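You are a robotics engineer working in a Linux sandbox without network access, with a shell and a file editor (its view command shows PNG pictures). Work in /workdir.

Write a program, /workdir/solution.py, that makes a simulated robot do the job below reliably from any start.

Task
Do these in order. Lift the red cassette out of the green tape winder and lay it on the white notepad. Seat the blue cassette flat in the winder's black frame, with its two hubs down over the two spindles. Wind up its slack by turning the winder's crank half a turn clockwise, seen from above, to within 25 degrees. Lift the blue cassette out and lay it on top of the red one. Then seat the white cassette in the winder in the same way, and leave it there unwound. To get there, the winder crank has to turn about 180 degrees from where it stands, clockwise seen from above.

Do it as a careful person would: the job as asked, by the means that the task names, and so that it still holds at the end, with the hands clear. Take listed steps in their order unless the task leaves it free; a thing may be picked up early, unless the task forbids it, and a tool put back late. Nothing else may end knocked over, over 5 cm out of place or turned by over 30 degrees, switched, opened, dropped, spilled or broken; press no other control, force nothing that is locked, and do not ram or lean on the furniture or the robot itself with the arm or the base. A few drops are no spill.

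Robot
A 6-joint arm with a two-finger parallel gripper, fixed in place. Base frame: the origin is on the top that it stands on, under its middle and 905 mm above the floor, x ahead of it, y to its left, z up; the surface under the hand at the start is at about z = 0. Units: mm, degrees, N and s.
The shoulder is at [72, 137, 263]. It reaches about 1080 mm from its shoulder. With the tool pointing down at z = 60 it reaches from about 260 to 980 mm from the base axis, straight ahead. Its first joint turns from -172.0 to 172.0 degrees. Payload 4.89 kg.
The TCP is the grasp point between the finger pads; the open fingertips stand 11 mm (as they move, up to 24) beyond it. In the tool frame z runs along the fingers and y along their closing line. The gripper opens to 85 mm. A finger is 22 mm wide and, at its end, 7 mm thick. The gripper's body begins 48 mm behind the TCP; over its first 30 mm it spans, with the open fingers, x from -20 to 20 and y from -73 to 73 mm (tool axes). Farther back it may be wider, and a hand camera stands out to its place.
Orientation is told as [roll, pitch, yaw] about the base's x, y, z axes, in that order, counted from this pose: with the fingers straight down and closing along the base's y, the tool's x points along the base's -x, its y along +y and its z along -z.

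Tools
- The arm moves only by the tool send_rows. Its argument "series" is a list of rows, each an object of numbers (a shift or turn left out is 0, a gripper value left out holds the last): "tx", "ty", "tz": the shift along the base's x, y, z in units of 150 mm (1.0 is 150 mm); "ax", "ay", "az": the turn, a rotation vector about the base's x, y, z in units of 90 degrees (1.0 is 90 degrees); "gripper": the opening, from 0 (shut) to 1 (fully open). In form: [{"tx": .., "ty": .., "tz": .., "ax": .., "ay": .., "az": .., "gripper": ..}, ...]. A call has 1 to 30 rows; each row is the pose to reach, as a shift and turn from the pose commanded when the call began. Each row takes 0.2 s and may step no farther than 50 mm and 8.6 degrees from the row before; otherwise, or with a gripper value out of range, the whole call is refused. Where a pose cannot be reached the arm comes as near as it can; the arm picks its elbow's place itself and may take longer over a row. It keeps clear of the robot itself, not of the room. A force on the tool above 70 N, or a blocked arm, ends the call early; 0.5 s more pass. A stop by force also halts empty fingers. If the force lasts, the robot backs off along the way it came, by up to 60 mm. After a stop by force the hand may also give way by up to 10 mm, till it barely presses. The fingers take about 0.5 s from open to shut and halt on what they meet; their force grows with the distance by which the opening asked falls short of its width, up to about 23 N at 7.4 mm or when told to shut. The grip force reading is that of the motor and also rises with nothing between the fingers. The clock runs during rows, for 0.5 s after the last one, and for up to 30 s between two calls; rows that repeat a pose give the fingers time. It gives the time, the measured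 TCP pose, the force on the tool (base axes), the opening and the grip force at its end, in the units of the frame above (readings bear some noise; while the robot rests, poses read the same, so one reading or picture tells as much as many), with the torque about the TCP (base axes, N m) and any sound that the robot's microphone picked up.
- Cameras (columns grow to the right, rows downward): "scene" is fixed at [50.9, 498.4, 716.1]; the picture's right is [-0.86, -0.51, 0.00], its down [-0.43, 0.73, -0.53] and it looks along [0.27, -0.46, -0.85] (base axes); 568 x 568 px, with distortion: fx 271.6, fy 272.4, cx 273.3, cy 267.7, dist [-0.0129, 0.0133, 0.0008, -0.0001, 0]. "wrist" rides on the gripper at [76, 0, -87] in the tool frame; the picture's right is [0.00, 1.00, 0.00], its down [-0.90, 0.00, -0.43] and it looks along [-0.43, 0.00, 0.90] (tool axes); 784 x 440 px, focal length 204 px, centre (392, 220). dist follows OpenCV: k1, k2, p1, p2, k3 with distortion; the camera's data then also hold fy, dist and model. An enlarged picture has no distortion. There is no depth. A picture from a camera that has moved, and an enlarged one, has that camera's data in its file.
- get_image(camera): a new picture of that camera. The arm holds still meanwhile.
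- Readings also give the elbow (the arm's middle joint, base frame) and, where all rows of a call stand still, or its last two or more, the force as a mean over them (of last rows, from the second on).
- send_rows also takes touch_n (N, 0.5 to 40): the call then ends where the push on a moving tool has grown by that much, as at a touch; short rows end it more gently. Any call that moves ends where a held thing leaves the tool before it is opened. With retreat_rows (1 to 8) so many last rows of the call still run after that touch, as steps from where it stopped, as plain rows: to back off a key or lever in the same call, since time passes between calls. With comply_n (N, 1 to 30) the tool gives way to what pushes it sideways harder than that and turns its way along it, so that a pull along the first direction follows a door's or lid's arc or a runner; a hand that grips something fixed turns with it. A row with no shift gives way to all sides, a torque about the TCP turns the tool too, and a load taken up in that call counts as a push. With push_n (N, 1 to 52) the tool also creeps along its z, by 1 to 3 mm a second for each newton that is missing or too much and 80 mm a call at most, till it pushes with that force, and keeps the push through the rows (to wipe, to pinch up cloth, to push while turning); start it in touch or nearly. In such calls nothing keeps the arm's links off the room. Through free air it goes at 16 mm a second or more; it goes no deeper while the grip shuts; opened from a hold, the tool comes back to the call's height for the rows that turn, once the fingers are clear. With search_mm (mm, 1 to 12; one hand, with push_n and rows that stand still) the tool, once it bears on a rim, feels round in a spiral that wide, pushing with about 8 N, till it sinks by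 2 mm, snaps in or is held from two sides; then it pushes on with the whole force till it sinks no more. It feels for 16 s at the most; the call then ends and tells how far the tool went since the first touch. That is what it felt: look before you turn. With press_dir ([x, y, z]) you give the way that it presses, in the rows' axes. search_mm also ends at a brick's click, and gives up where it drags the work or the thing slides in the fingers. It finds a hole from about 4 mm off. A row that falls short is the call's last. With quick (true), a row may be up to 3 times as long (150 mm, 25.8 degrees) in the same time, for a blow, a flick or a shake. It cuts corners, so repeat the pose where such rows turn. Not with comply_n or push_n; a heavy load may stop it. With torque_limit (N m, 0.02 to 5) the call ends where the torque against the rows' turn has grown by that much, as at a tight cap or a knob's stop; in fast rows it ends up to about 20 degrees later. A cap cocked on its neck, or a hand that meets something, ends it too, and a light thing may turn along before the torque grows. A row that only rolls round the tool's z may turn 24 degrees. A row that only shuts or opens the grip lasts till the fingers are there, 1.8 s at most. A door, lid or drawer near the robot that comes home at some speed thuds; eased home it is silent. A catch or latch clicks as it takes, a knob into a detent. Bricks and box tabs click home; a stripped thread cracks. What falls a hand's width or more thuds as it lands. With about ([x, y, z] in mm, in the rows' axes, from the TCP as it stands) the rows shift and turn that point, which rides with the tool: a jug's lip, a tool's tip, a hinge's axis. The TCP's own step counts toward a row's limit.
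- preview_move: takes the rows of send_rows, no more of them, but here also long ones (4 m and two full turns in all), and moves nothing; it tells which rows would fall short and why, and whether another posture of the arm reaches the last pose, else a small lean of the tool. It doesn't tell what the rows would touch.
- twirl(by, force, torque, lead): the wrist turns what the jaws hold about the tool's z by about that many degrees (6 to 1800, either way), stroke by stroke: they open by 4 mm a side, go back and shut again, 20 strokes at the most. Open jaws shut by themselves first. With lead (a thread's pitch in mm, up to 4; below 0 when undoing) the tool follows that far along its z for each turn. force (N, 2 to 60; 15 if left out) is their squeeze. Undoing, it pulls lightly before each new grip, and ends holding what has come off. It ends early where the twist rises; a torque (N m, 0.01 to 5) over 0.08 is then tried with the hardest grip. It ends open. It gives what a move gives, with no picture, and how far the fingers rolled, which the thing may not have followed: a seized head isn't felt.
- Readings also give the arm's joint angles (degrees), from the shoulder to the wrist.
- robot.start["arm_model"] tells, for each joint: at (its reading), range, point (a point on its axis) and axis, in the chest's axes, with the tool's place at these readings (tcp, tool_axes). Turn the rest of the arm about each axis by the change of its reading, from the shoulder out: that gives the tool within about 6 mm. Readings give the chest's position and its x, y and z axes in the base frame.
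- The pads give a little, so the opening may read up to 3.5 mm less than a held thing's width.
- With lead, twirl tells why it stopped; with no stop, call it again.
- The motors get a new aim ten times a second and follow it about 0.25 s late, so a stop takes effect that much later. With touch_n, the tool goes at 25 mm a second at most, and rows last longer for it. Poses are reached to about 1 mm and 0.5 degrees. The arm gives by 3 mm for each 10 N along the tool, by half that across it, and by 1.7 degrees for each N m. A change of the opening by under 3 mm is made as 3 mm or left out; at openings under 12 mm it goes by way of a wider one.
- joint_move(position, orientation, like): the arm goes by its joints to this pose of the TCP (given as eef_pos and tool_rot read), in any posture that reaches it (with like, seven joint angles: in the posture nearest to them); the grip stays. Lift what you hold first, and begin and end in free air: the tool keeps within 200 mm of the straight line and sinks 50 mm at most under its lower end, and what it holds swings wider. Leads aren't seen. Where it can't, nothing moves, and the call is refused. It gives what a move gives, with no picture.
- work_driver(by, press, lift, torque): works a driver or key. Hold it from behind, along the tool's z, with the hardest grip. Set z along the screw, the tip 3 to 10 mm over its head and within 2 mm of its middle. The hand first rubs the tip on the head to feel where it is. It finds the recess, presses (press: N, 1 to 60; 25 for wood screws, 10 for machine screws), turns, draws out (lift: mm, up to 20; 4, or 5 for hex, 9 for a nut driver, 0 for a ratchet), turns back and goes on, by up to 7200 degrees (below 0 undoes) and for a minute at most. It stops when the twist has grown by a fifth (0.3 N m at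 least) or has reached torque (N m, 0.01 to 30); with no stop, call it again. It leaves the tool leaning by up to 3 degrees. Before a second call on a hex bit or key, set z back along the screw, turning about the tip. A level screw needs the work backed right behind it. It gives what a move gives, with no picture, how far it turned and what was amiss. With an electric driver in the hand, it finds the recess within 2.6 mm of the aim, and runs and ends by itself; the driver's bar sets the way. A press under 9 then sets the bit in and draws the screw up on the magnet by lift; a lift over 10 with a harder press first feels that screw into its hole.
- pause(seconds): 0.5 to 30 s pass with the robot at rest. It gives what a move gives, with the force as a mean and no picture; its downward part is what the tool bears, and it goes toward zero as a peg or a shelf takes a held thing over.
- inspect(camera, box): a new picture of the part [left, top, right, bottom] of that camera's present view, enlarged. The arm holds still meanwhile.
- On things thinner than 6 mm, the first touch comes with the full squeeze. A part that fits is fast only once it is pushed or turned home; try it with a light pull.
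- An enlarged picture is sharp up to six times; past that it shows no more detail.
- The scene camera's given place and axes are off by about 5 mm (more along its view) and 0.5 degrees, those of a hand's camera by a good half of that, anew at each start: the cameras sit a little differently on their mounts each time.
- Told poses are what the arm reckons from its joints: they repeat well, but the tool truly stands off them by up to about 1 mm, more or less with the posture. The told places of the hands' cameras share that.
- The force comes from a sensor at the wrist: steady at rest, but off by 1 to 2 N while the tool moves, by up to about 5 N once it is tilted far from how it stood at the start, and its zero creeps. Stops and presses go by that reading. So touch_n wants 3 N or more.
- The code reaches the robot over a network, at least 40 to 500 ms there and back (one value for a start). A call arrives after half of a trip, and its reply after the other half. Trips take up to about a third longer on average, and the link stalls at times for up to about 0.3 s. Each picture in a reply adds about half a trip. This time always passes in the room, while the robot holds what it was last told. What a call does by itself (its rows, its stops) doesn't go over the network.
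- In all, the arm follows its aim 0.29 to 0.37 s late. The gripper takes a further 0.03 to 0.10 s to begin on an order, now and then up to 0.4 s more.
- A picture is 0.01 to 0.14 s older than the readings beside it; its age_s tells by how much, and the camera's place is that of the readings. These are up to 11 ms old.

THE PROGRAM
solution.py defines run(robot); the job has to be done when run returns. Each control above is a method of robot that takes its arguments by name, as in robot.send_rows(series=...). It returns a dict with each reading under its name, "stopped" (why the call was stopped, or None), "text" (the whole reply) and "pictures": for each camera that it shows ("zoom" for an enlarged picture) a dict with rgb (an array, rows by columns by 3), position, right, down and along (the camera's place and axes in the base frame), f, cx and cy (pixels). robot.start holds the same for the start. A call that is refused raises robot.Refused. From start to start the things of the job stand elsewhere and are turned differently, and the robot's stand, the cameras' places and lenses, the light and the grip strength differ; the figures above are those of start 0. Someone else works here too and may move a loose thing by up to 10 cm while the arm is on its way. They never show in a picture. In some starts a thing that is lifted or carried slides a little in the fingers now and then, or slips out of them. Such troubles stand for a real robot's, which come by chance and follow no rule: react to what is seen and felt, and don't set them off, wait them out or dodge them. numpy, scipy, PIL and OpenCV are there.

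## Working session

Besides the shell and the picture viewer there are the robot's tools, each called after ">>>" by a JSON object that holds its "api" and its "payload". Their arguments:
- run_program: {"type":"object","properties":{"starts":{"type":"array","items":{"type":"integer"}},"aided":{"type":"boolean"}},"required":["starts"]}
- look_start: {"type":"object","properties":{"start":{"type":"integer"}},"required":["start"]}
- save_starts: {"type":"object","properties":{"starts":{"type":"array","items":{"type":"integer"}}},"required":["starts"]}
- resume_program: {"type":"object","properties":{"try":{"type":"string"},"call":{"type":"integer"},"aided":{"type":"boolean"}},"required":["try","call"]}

Start 0 reads:
clock: 0.0
eef_pos: [451.5, 100.2, 265.2]
tool_rot: [0.0, 0.0, 0.0]
force: [0.0, 0.0, 0.0]
torque: [0.0, 0.0, 0.0]
width: 85.1
finger_force: 0.1
joint angles: [-5.0, -9.4, 0.0, 125.9, 116.5, 90.0, -5.1]
elbow: [-9.0, 13.0, 681.9]
chest position: [-0.1, 0.1, 262.9]
chest axes: [[1.0, 0.0, 0.0], [0.0, 1.0, 0.0], [0.0, 0.0, 1.0]]
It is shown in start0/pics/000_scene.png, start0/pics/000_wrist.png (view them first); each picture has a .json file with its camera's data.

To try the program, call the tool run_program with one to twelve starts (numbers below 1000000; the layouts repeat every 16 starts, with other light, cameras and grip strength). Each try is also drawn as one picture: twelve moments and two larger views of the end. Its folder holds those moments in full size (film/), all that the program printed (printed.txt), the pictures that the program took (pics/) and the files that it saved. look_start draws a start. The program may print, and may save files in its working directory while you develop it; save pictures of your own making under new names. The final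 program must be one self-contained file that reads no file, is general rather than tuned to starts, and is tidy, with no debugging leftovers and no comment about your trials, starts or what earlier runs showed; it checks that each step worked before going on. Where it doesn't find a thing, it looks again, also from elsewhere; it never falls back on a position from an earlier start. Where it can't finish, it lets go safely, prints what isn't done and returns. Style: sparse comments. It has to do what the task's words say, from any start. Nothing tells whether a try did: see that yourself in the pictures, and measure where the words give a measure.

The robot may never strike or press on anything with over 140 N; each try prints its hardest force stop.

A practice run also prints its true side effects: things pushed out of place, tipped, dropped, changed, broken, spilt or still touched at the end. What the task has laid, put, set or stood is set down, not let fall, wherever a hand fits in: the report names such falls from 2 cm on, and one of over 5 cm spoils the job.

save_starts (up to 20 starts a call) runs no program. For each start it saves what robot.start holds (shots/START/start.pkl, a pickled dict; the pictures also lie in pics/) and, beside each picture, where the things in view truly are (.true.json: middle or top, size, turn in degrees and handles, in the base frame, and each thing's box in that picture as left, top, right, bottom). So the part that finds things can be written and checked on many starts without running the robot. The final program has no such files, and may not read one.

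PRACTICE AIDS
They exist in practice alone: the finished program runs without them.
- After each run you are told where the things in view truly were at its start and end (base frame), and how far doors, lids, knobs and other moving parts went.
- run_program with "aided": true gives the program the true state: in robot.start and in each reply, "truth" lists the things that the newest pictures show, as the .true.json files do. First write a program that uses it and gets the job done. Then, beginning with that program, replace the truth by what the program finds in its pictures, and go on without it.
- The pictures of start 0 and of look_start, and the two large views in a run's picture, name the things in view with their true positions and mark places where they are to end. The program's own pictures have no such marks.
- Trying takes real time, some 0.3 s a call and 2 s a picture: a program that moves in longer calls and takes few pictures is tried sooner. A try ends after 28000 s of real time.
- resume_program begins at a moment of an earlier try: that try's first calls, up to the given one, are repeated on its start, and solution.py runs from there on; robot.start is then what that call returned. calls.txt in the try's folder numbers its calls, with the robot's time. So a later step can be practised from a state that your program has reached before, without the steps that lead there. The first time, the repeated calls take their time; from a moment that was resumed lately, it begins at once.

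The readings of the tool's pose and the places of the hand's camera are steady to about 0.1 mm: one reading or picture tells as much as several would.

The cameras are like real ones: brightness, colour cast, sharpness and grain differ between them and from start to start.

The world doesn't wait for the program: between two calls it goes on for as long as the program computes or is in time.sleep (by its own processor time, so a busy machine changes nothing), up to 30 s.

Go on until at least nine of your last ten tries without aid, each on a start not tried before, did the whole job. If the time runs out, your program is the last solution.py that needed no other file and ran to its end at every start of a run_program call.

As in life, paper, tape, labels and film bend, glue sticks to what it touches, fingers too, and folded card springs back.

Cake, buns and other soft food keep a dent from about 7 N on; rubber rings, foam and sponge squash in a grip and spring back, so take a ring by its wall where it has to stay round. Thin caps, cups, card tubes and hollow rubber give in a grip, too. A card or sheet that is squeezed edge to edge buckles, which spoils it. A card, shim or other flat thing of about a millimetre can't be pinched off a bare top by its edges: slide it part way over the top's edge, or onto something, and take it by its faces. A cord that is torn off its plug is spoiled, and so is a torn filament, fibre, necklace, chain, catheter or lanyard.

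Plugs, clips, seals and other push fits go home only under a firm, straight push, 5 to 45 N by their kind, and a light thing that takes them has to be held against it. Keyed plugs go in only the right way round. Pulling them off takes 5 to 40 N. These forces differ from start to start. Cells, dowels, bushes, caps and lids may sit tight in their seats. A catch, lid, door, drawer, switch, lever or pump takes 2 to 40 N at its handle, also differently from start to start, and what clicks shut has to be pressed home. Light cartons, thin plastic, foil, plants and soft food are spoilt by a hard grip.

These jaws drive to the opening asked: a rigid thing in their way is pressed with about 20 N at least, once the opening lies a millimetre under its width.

```bash
cd /workdir; ls -laR . | head -50; cat start0/pics/*.json; nproc; python3 -c "import cv2,scipy,numpy;print(cv2.__version__,scipy.__version__,numpy.__version__)"
```

```text
.:
total 16
drwxr-xr-x  4 agent agent 4096 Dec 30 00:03 .
drwxr-xr-x 22 root  root  4096 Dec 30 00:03 ..
drwxr-xr-x  2 agent agent 4096 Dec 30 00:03 pics
drwxr-xr-x  3 agent agent 4096 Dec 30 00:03 start0

./pics:
total 8
drwxr-xr-x 2 agent agent 4096 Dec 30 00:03 .
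drwxr-xr-x 4 agent agent 4096 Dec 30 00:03 ..

./start0:
total 12
drwxr-xr-x 3 agent agent 4096 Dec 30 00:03 .
drwxr-xr-x 4 agent agent 4096 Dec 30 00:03 ..
drwxr-xr-x 2 agent agent 4096 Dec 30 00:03 pics

./start0/pics:
total 1048
drwxr-xr-x 2 agent agent   4096 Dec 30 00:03 .
drwxr-xr-x 3 agent agent   4096 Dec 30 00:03 ..
-rw-r--r-- 1 agent agent    269 Jan  1  1970 000_scene.json
-rw-r--r-- 1 agent agent 487516 Jan  1  1970 000_scene.png
-rw-r--r-- 1 agent agent    194 Jan  1  1970 000_wrist.json
-rw-r--r-- 1 agent agent 563264 Jan  1  1970 000_wrist.png
{"position": [50.9, 498.4, 716.1], "right": [-0.8621, -0.5067, 0.0], "down": [-0.43, 0.7317, -0.529], "along": [0.268, -0.456, -0.8486], "f": 271.6, "cx": 273.3, "cy": 267.7, "fy": 272.4, "dist": [-0.0129, 0.0133, 0.0008, -0.0001, 0], "model": "radial", "age_s": 0.102}{"position": [375.4, 100.0, 351.7], "right": [-0.0008, 1.0, -0.0018], "down": [0.9034, 0.0016, 0.4289], "along": [0.4289, -0.0014, -0.9034], "f": 203.8, "cx": 392.0, "cy": 220.0, "age_s": 0.117}2
4.12.0 1.16.1 2.3.5
```

View /workdir/start0/pics/000_scene.png

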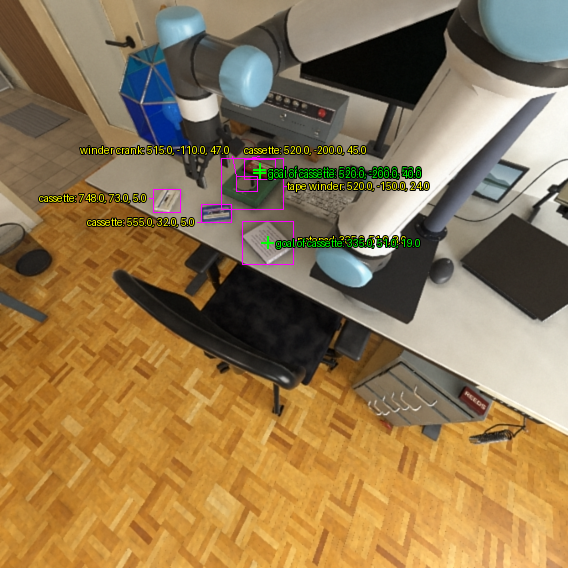

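View /workdir/start0/pics/000_wrist.png

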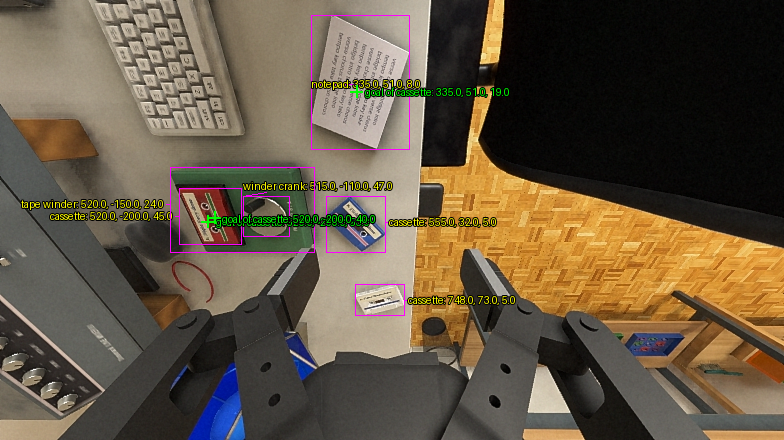

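>>> {"api": "save_starts", "payload": {"starts": [0,1,2,3,4,5,6,7,8,9,10,11,12,13,14,15]}}

```text
shots/0: start.pkl, pics/000_scene.true.json, pics/000_wrist.true.json
shots/1: start.pkl, pics/000_scene.true.json, pics/000_wrist.true.json
shots/2: start.pkl, pics/000_scene.true.json, pics/000_wrist.true.json
shots/3: start.pkl, pics/000_scene.true.json, pics/000_wrist.true.json
shots/4: start.pkl, pics/000_scene.true.json, pics/000_wrist.true.json
shots/5: start.pkl, pics/000_scene.true.json, pics/000_wrist.true.json
shots/6: start.pkl, pics/000_scene.true.json, pics/000_wrist.true.json
shots/7: start.pkl, pics/000_scene.true.json, pics/000_wrist.true.json
shots/8: start.pkl, pics/000_scene.true.json, pics/000_wrist.true.json
shots/9: start.pkl, pics/000_scene.true.json, pics/000_wrist.true.json
shots/10: start.pkl, pics/000_scene.true.json, pics/000_wrist.true.json
shots/11: start.pkl, pics/000_scene.true.json, pics/000_wrist.true.json
shots/12: start.pkl, pics/000_scene.true.json, pics/000_wrist.true.json
shots/13: start.pkl, pics/000_scene.true.json, pics/000_wrist.true.json
shots/14: start.pkl, pics/000_scene.true.json, pics/000_wrist.true.json
shots/15: start.pkl, pics/000_scene.true.json, pics/000_wrist.true.json
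```

```bash
cd /workdir; ls shots/0 shots/0/pics; cat shots/0/pics/000_wrist.true.json; echo; cat shots/0/pics/000_scene.true.json; python3 -c "
import pickle
d=pickle.load(open('shots/0/start.pkl','rb'))
for k,v in d.items():
    if k=='pictures':
        for c,p in v.items(): print(c,{a:(b if a!='rgb' else b.shape) for a,b in p.items()})
    else: print(k,v)
"
```

```text
shots/0:
pics
start.pkl

shots/0/pics:
000_scene.json
000_scene.png
000_scene.true.json
000_wrist.json
000_wrist.png
000_wrist.true.json
{"time_s": 0.0, "things": [{"name": "cassette", "centre": [520.0, -200.0, 45.0], "size": [100.0, 63.0, 10.0], "yaw": 180.0, "tilt": 0, "foot_top_z": [40.0, 50.0], "box": [179, 188, 241, 244]}, {"name": "notepad", "centre": [335.0, 51.0, 8.0], "size": [130.0, 105.0, 16.0], "yaw": -21.0, "tilt": 0, "foot_top_z": [0.0, 16.0], "box": [311, 15, 409, 149]}, {"name": "cassette", "centre": [555.0, 32.0, 5.0], "size": [100.0, 63.0, 10.0], "yaw": 39.0, "tilt": 0, "foot_top_z": [0.0, 10.0], "box": [326, 196, 385, 252]}, {"name": "winder tape well", "top": [520.0, -200.0, 40.0], "size": [104.0, 67.0], "yaw": 180.0}, {"name": "winder crank", "centre": [515.0, -110.0, 47.0], "handles": [[492.0, -110.0, 66.0]], "moves": "turns", "axis": [0.0, 0.0, -1.0], "pivot": [520.0, -110.0, 44.0], "now": 0.0, "shut_open": [0.0, 360.0], "box": [243, 196, 289, 236]}, {"name": "cassette", "centre": [748.0, 73.0, 5.0], "size": [100.0, 63.0, 10.0], "yaw": 109.0, "tilt": 0, "foot_top_z": [0.0, 10.0], "box": [355, 284, 404, 315]}, {"name": "tape winder", "centre": [520.0, -150.0, 24.0], "size": [150.0, 190.0, 48.0], "yaw": 180.0, "tilt": 0, "foot_top_z": [0.0, 48.0], "box": [170, 167, 314, 252]}]}
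{"time_s": 0.0, "things": [{"name": "cassette", "centre": [520.0, -200.0, 45.0], "size": [100.0, 63.0, 10.0], "yaw": 180.0, "tilt": 0, "foot_top_z": [40.0, 50.0], "box": [244, 159, 275, 179]}, {"name": "notepad", "centre": [335.0, 51.0, 8.0], "size": [130.0, 105.0, 16.0], "yaw": -21.0, "tilt": 0, "foot_top_z": [0.0, 16.0], "box": [242, 221, 293, 264]}, {"name": "cassette", "centre": [555.0, 32.0, 5.0], "size": [100.0, 63.0, 10.0], "yaw": 39.0, "tilt": 0, "foot_top_z": [0.0, 10.0], "box": [201, 204, 231, 222]}, {"name": "winder tape well", "top": [520.0, -200.0, 40.0], "size": [104.0, 67.0], "yaw": 180.0}, {"name": "winder crank", "centre": [515.0, -110.0, 47.0], "handles": [[492.0, -110.0, 66.0]], "moves": "turns", "axis": [0.0, 0.0, -1.0], "pivot": [520.0, -110.0, 44.0], "now": 0.0, "shut_open": [0.0, 360.0], "box": [236, 176, 257, 191]}, {"name": "cassette", "centre": [748.0, 73.0, 5.0], "size": [100.0, 63.0, 10.0], "yaw": 109.0, "tilt": 0, "foot_top_z": [0.0, 10.0], "box": [153, 189, 180, 212]}, {"name": "tape winder", "centre": [520.0, -150.0, 24.0], "size": [150.0, 190.0, 48.0], "yaw": 180.0, "tilt": 0, "foot_top_z": [0.0, 48.0], "box": [221, 158, 283, 209]}]}stopped None
text clock: 0.0
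eef_pos: [451.5, 100.2, 265.2]
tool_rot: [0.0, 0.0, 0.0]
force: [0.0, 0.0, 0.0]
torque: [0.0, 0.0, 0.0]
width: 85.1
finger_force: 0.1
joint angles: [-5.0, -9.4, 0.0, 125.9, 116.5, 90.0, -5.1]
elbow: [-9.0, 13.0, 681.9]
chest position: [-0.1, 0.1, 262.9]
chest axes: [[1.0, 0.0, 0.0], [0.0, 1.0, 0.0], [0.0, 0.0, 1.0]]
clock 0.0
eef_pos [451.5, 100.2, 265.2]
tool_rot [0.0, 0.0, 0.0]
force [0.0, 0.0, 0.0]
torque [0.0, 0.0, 0.0]
width 85.1
finger_force 0.1
joint angles [-5.0, -9.4, 0.0, 125.9, 116.5, 90.0, -5.1]
elbow [-9.0, 13.0, 681.9]
chest position [-0.1, 0.1, 262.9]
chest axes [[1.0, 0.0, 0.0], [0.0, 1.0, 0.0], [0.0, 0.0, 1.0]]
scene {'position': array([ 50.9, 498.4, 716.1]), 'right': array([-0.8621, -0.5067,  0.    ]), 'down': array([-0.43  ,  0.7317, -0.529 ]), 'along': array([ 0.268 , -0.456 , -0.8486]), 'f': 271.6, 'cx': 273.3, 'cy': 267.7, 'fy': 272.4, 'dist': array([-0.0129,  0.0133,  0.0008, -0.0001,  0.    ]), 'model': 'radial', 'age_s': 0.102, 'rgb': (568, 568, 3)}
wrist {'position': array([375.4, 100. , 351.7]), 'right': array([-8.0e-04,  1.0e+00, -1.8e-03]), 'down': array([0.9034, 0.0016, 0.4289]), 'along': array([ 0.4289, -0.0014, -0.9034]), 'f': 203.8, 'cx': 392.0, 'cy': 220.0, 'age_s': 0.117, 'rgb': (440, 784, 3)}
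arm_model {'at': [-5.0, -9.4, 0.0, 125.91, 116.46, 90.01, -5.05], 'range': [[-170.0, 170.0], [-95.0, 112.0], [0.0, 0.0], [2.0, 164.0], [-66.0, 273.0], [-170.0, 170.0], [-175.0, 175.0]], 'point': [[60.0, 0.0, 0.0], [72.0, 137.5, 0.0], [72.0, 137.5, 0.0], [-8.5, 13.0, 419.3], [340.9, -17.6, 244.3], [352.0, 109.0, 244.3], [451.5, 100.2, 144.3]], 'axis': [[0.0, 0.0, 1.0], [0.0872, 0.9962, 0.0], [0.0, 0.0, 0.0], [0.0872, 0.9962, 0.0], [-0.0872, -0.9962, 0.0], [-0.9962, 0.0872, 0.0009], [-0.0009, 0.0, -1.0]], 'slides': [False, False, False, False, False, False, False], 'tcp': [451.4, 100.2, 2.2], 'tool_axes': [[-1.0, -0.0008, 0.0009], [-0.0008, 1.0, 0.0], [-0.0009, 0.0, -1.0]]}
```

```bash
cd /workdir; cat > lay.py <<'E'
import pickle,json,numpy as np,sys
for s in range(16):
    d=pickle.load(open(f'shots/{s}/start.pkl','rb'))
    T={}
    print('---',s,d['eef_pos'],d['tool_rot'],d['joint angles'],d['chest position'],d['scene']['position'],d['scene']['f'],d['scene']['rgb'].shape,d['wrist']['f'],d['wrist']['rgb'].shape,d['wrist']['position'],d['wrist']['along'], d['wrist'].get('dist'))
    seen={}
    for c in ('scene','wrist'):
        for t in json.load(open(f'shots/{s}/pics/000_{c}.true.json'))['things']:
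            k=json.dumps({a:b for a,b in t.items() if a not in('box','tilt','moves','axis','shut_open')})
            seen.setdefault(k,[]).append(c)
    for k in sorted(seen): print('  ',k,seen[k])
E
python3 lay.py
python3 -c "
from PIL import Image
for c,n in (('wrist',2),('scene',3)):
  for g in range(4 if c=='wrist' else 2):
    ss=range(g*4,g*4+4) if c=='wrist' else range(g*8,g*8+8)
    ims=[Image.open(f'shots/{s}/pics/000_{c}.png') for s in ss]
    w=max(i.width for i in ims);h=max(i.height for i in ims)
    m=Image.new('RGB',(w*n,h*((len(ims)+n-1)//n)))
    for i,im in enumerate(ims): m.paste(im,(w*(i%n),h*(i//n)))
    m.save(f'/tmp/m_{c}{g}.png')
"
```

```text
Traceback (most recent call last):
  File "/workdir/lay.py", line 5, in <module>
    print('---',s,d['eef_pos'],d['tool_rot'],d['joint angles'],d['chest position'],d['scene']['position'],d['scene']['f'],d['scene']['rgb'].shape,d['wrist']['f'],d['wrist']['rgb'].shape,d['wrist']['position'],d['wrist']['along'], d['wrist'].get('dist'))
                                                                                   ~^^^^^^^^^
KeyError: 'scene'
```

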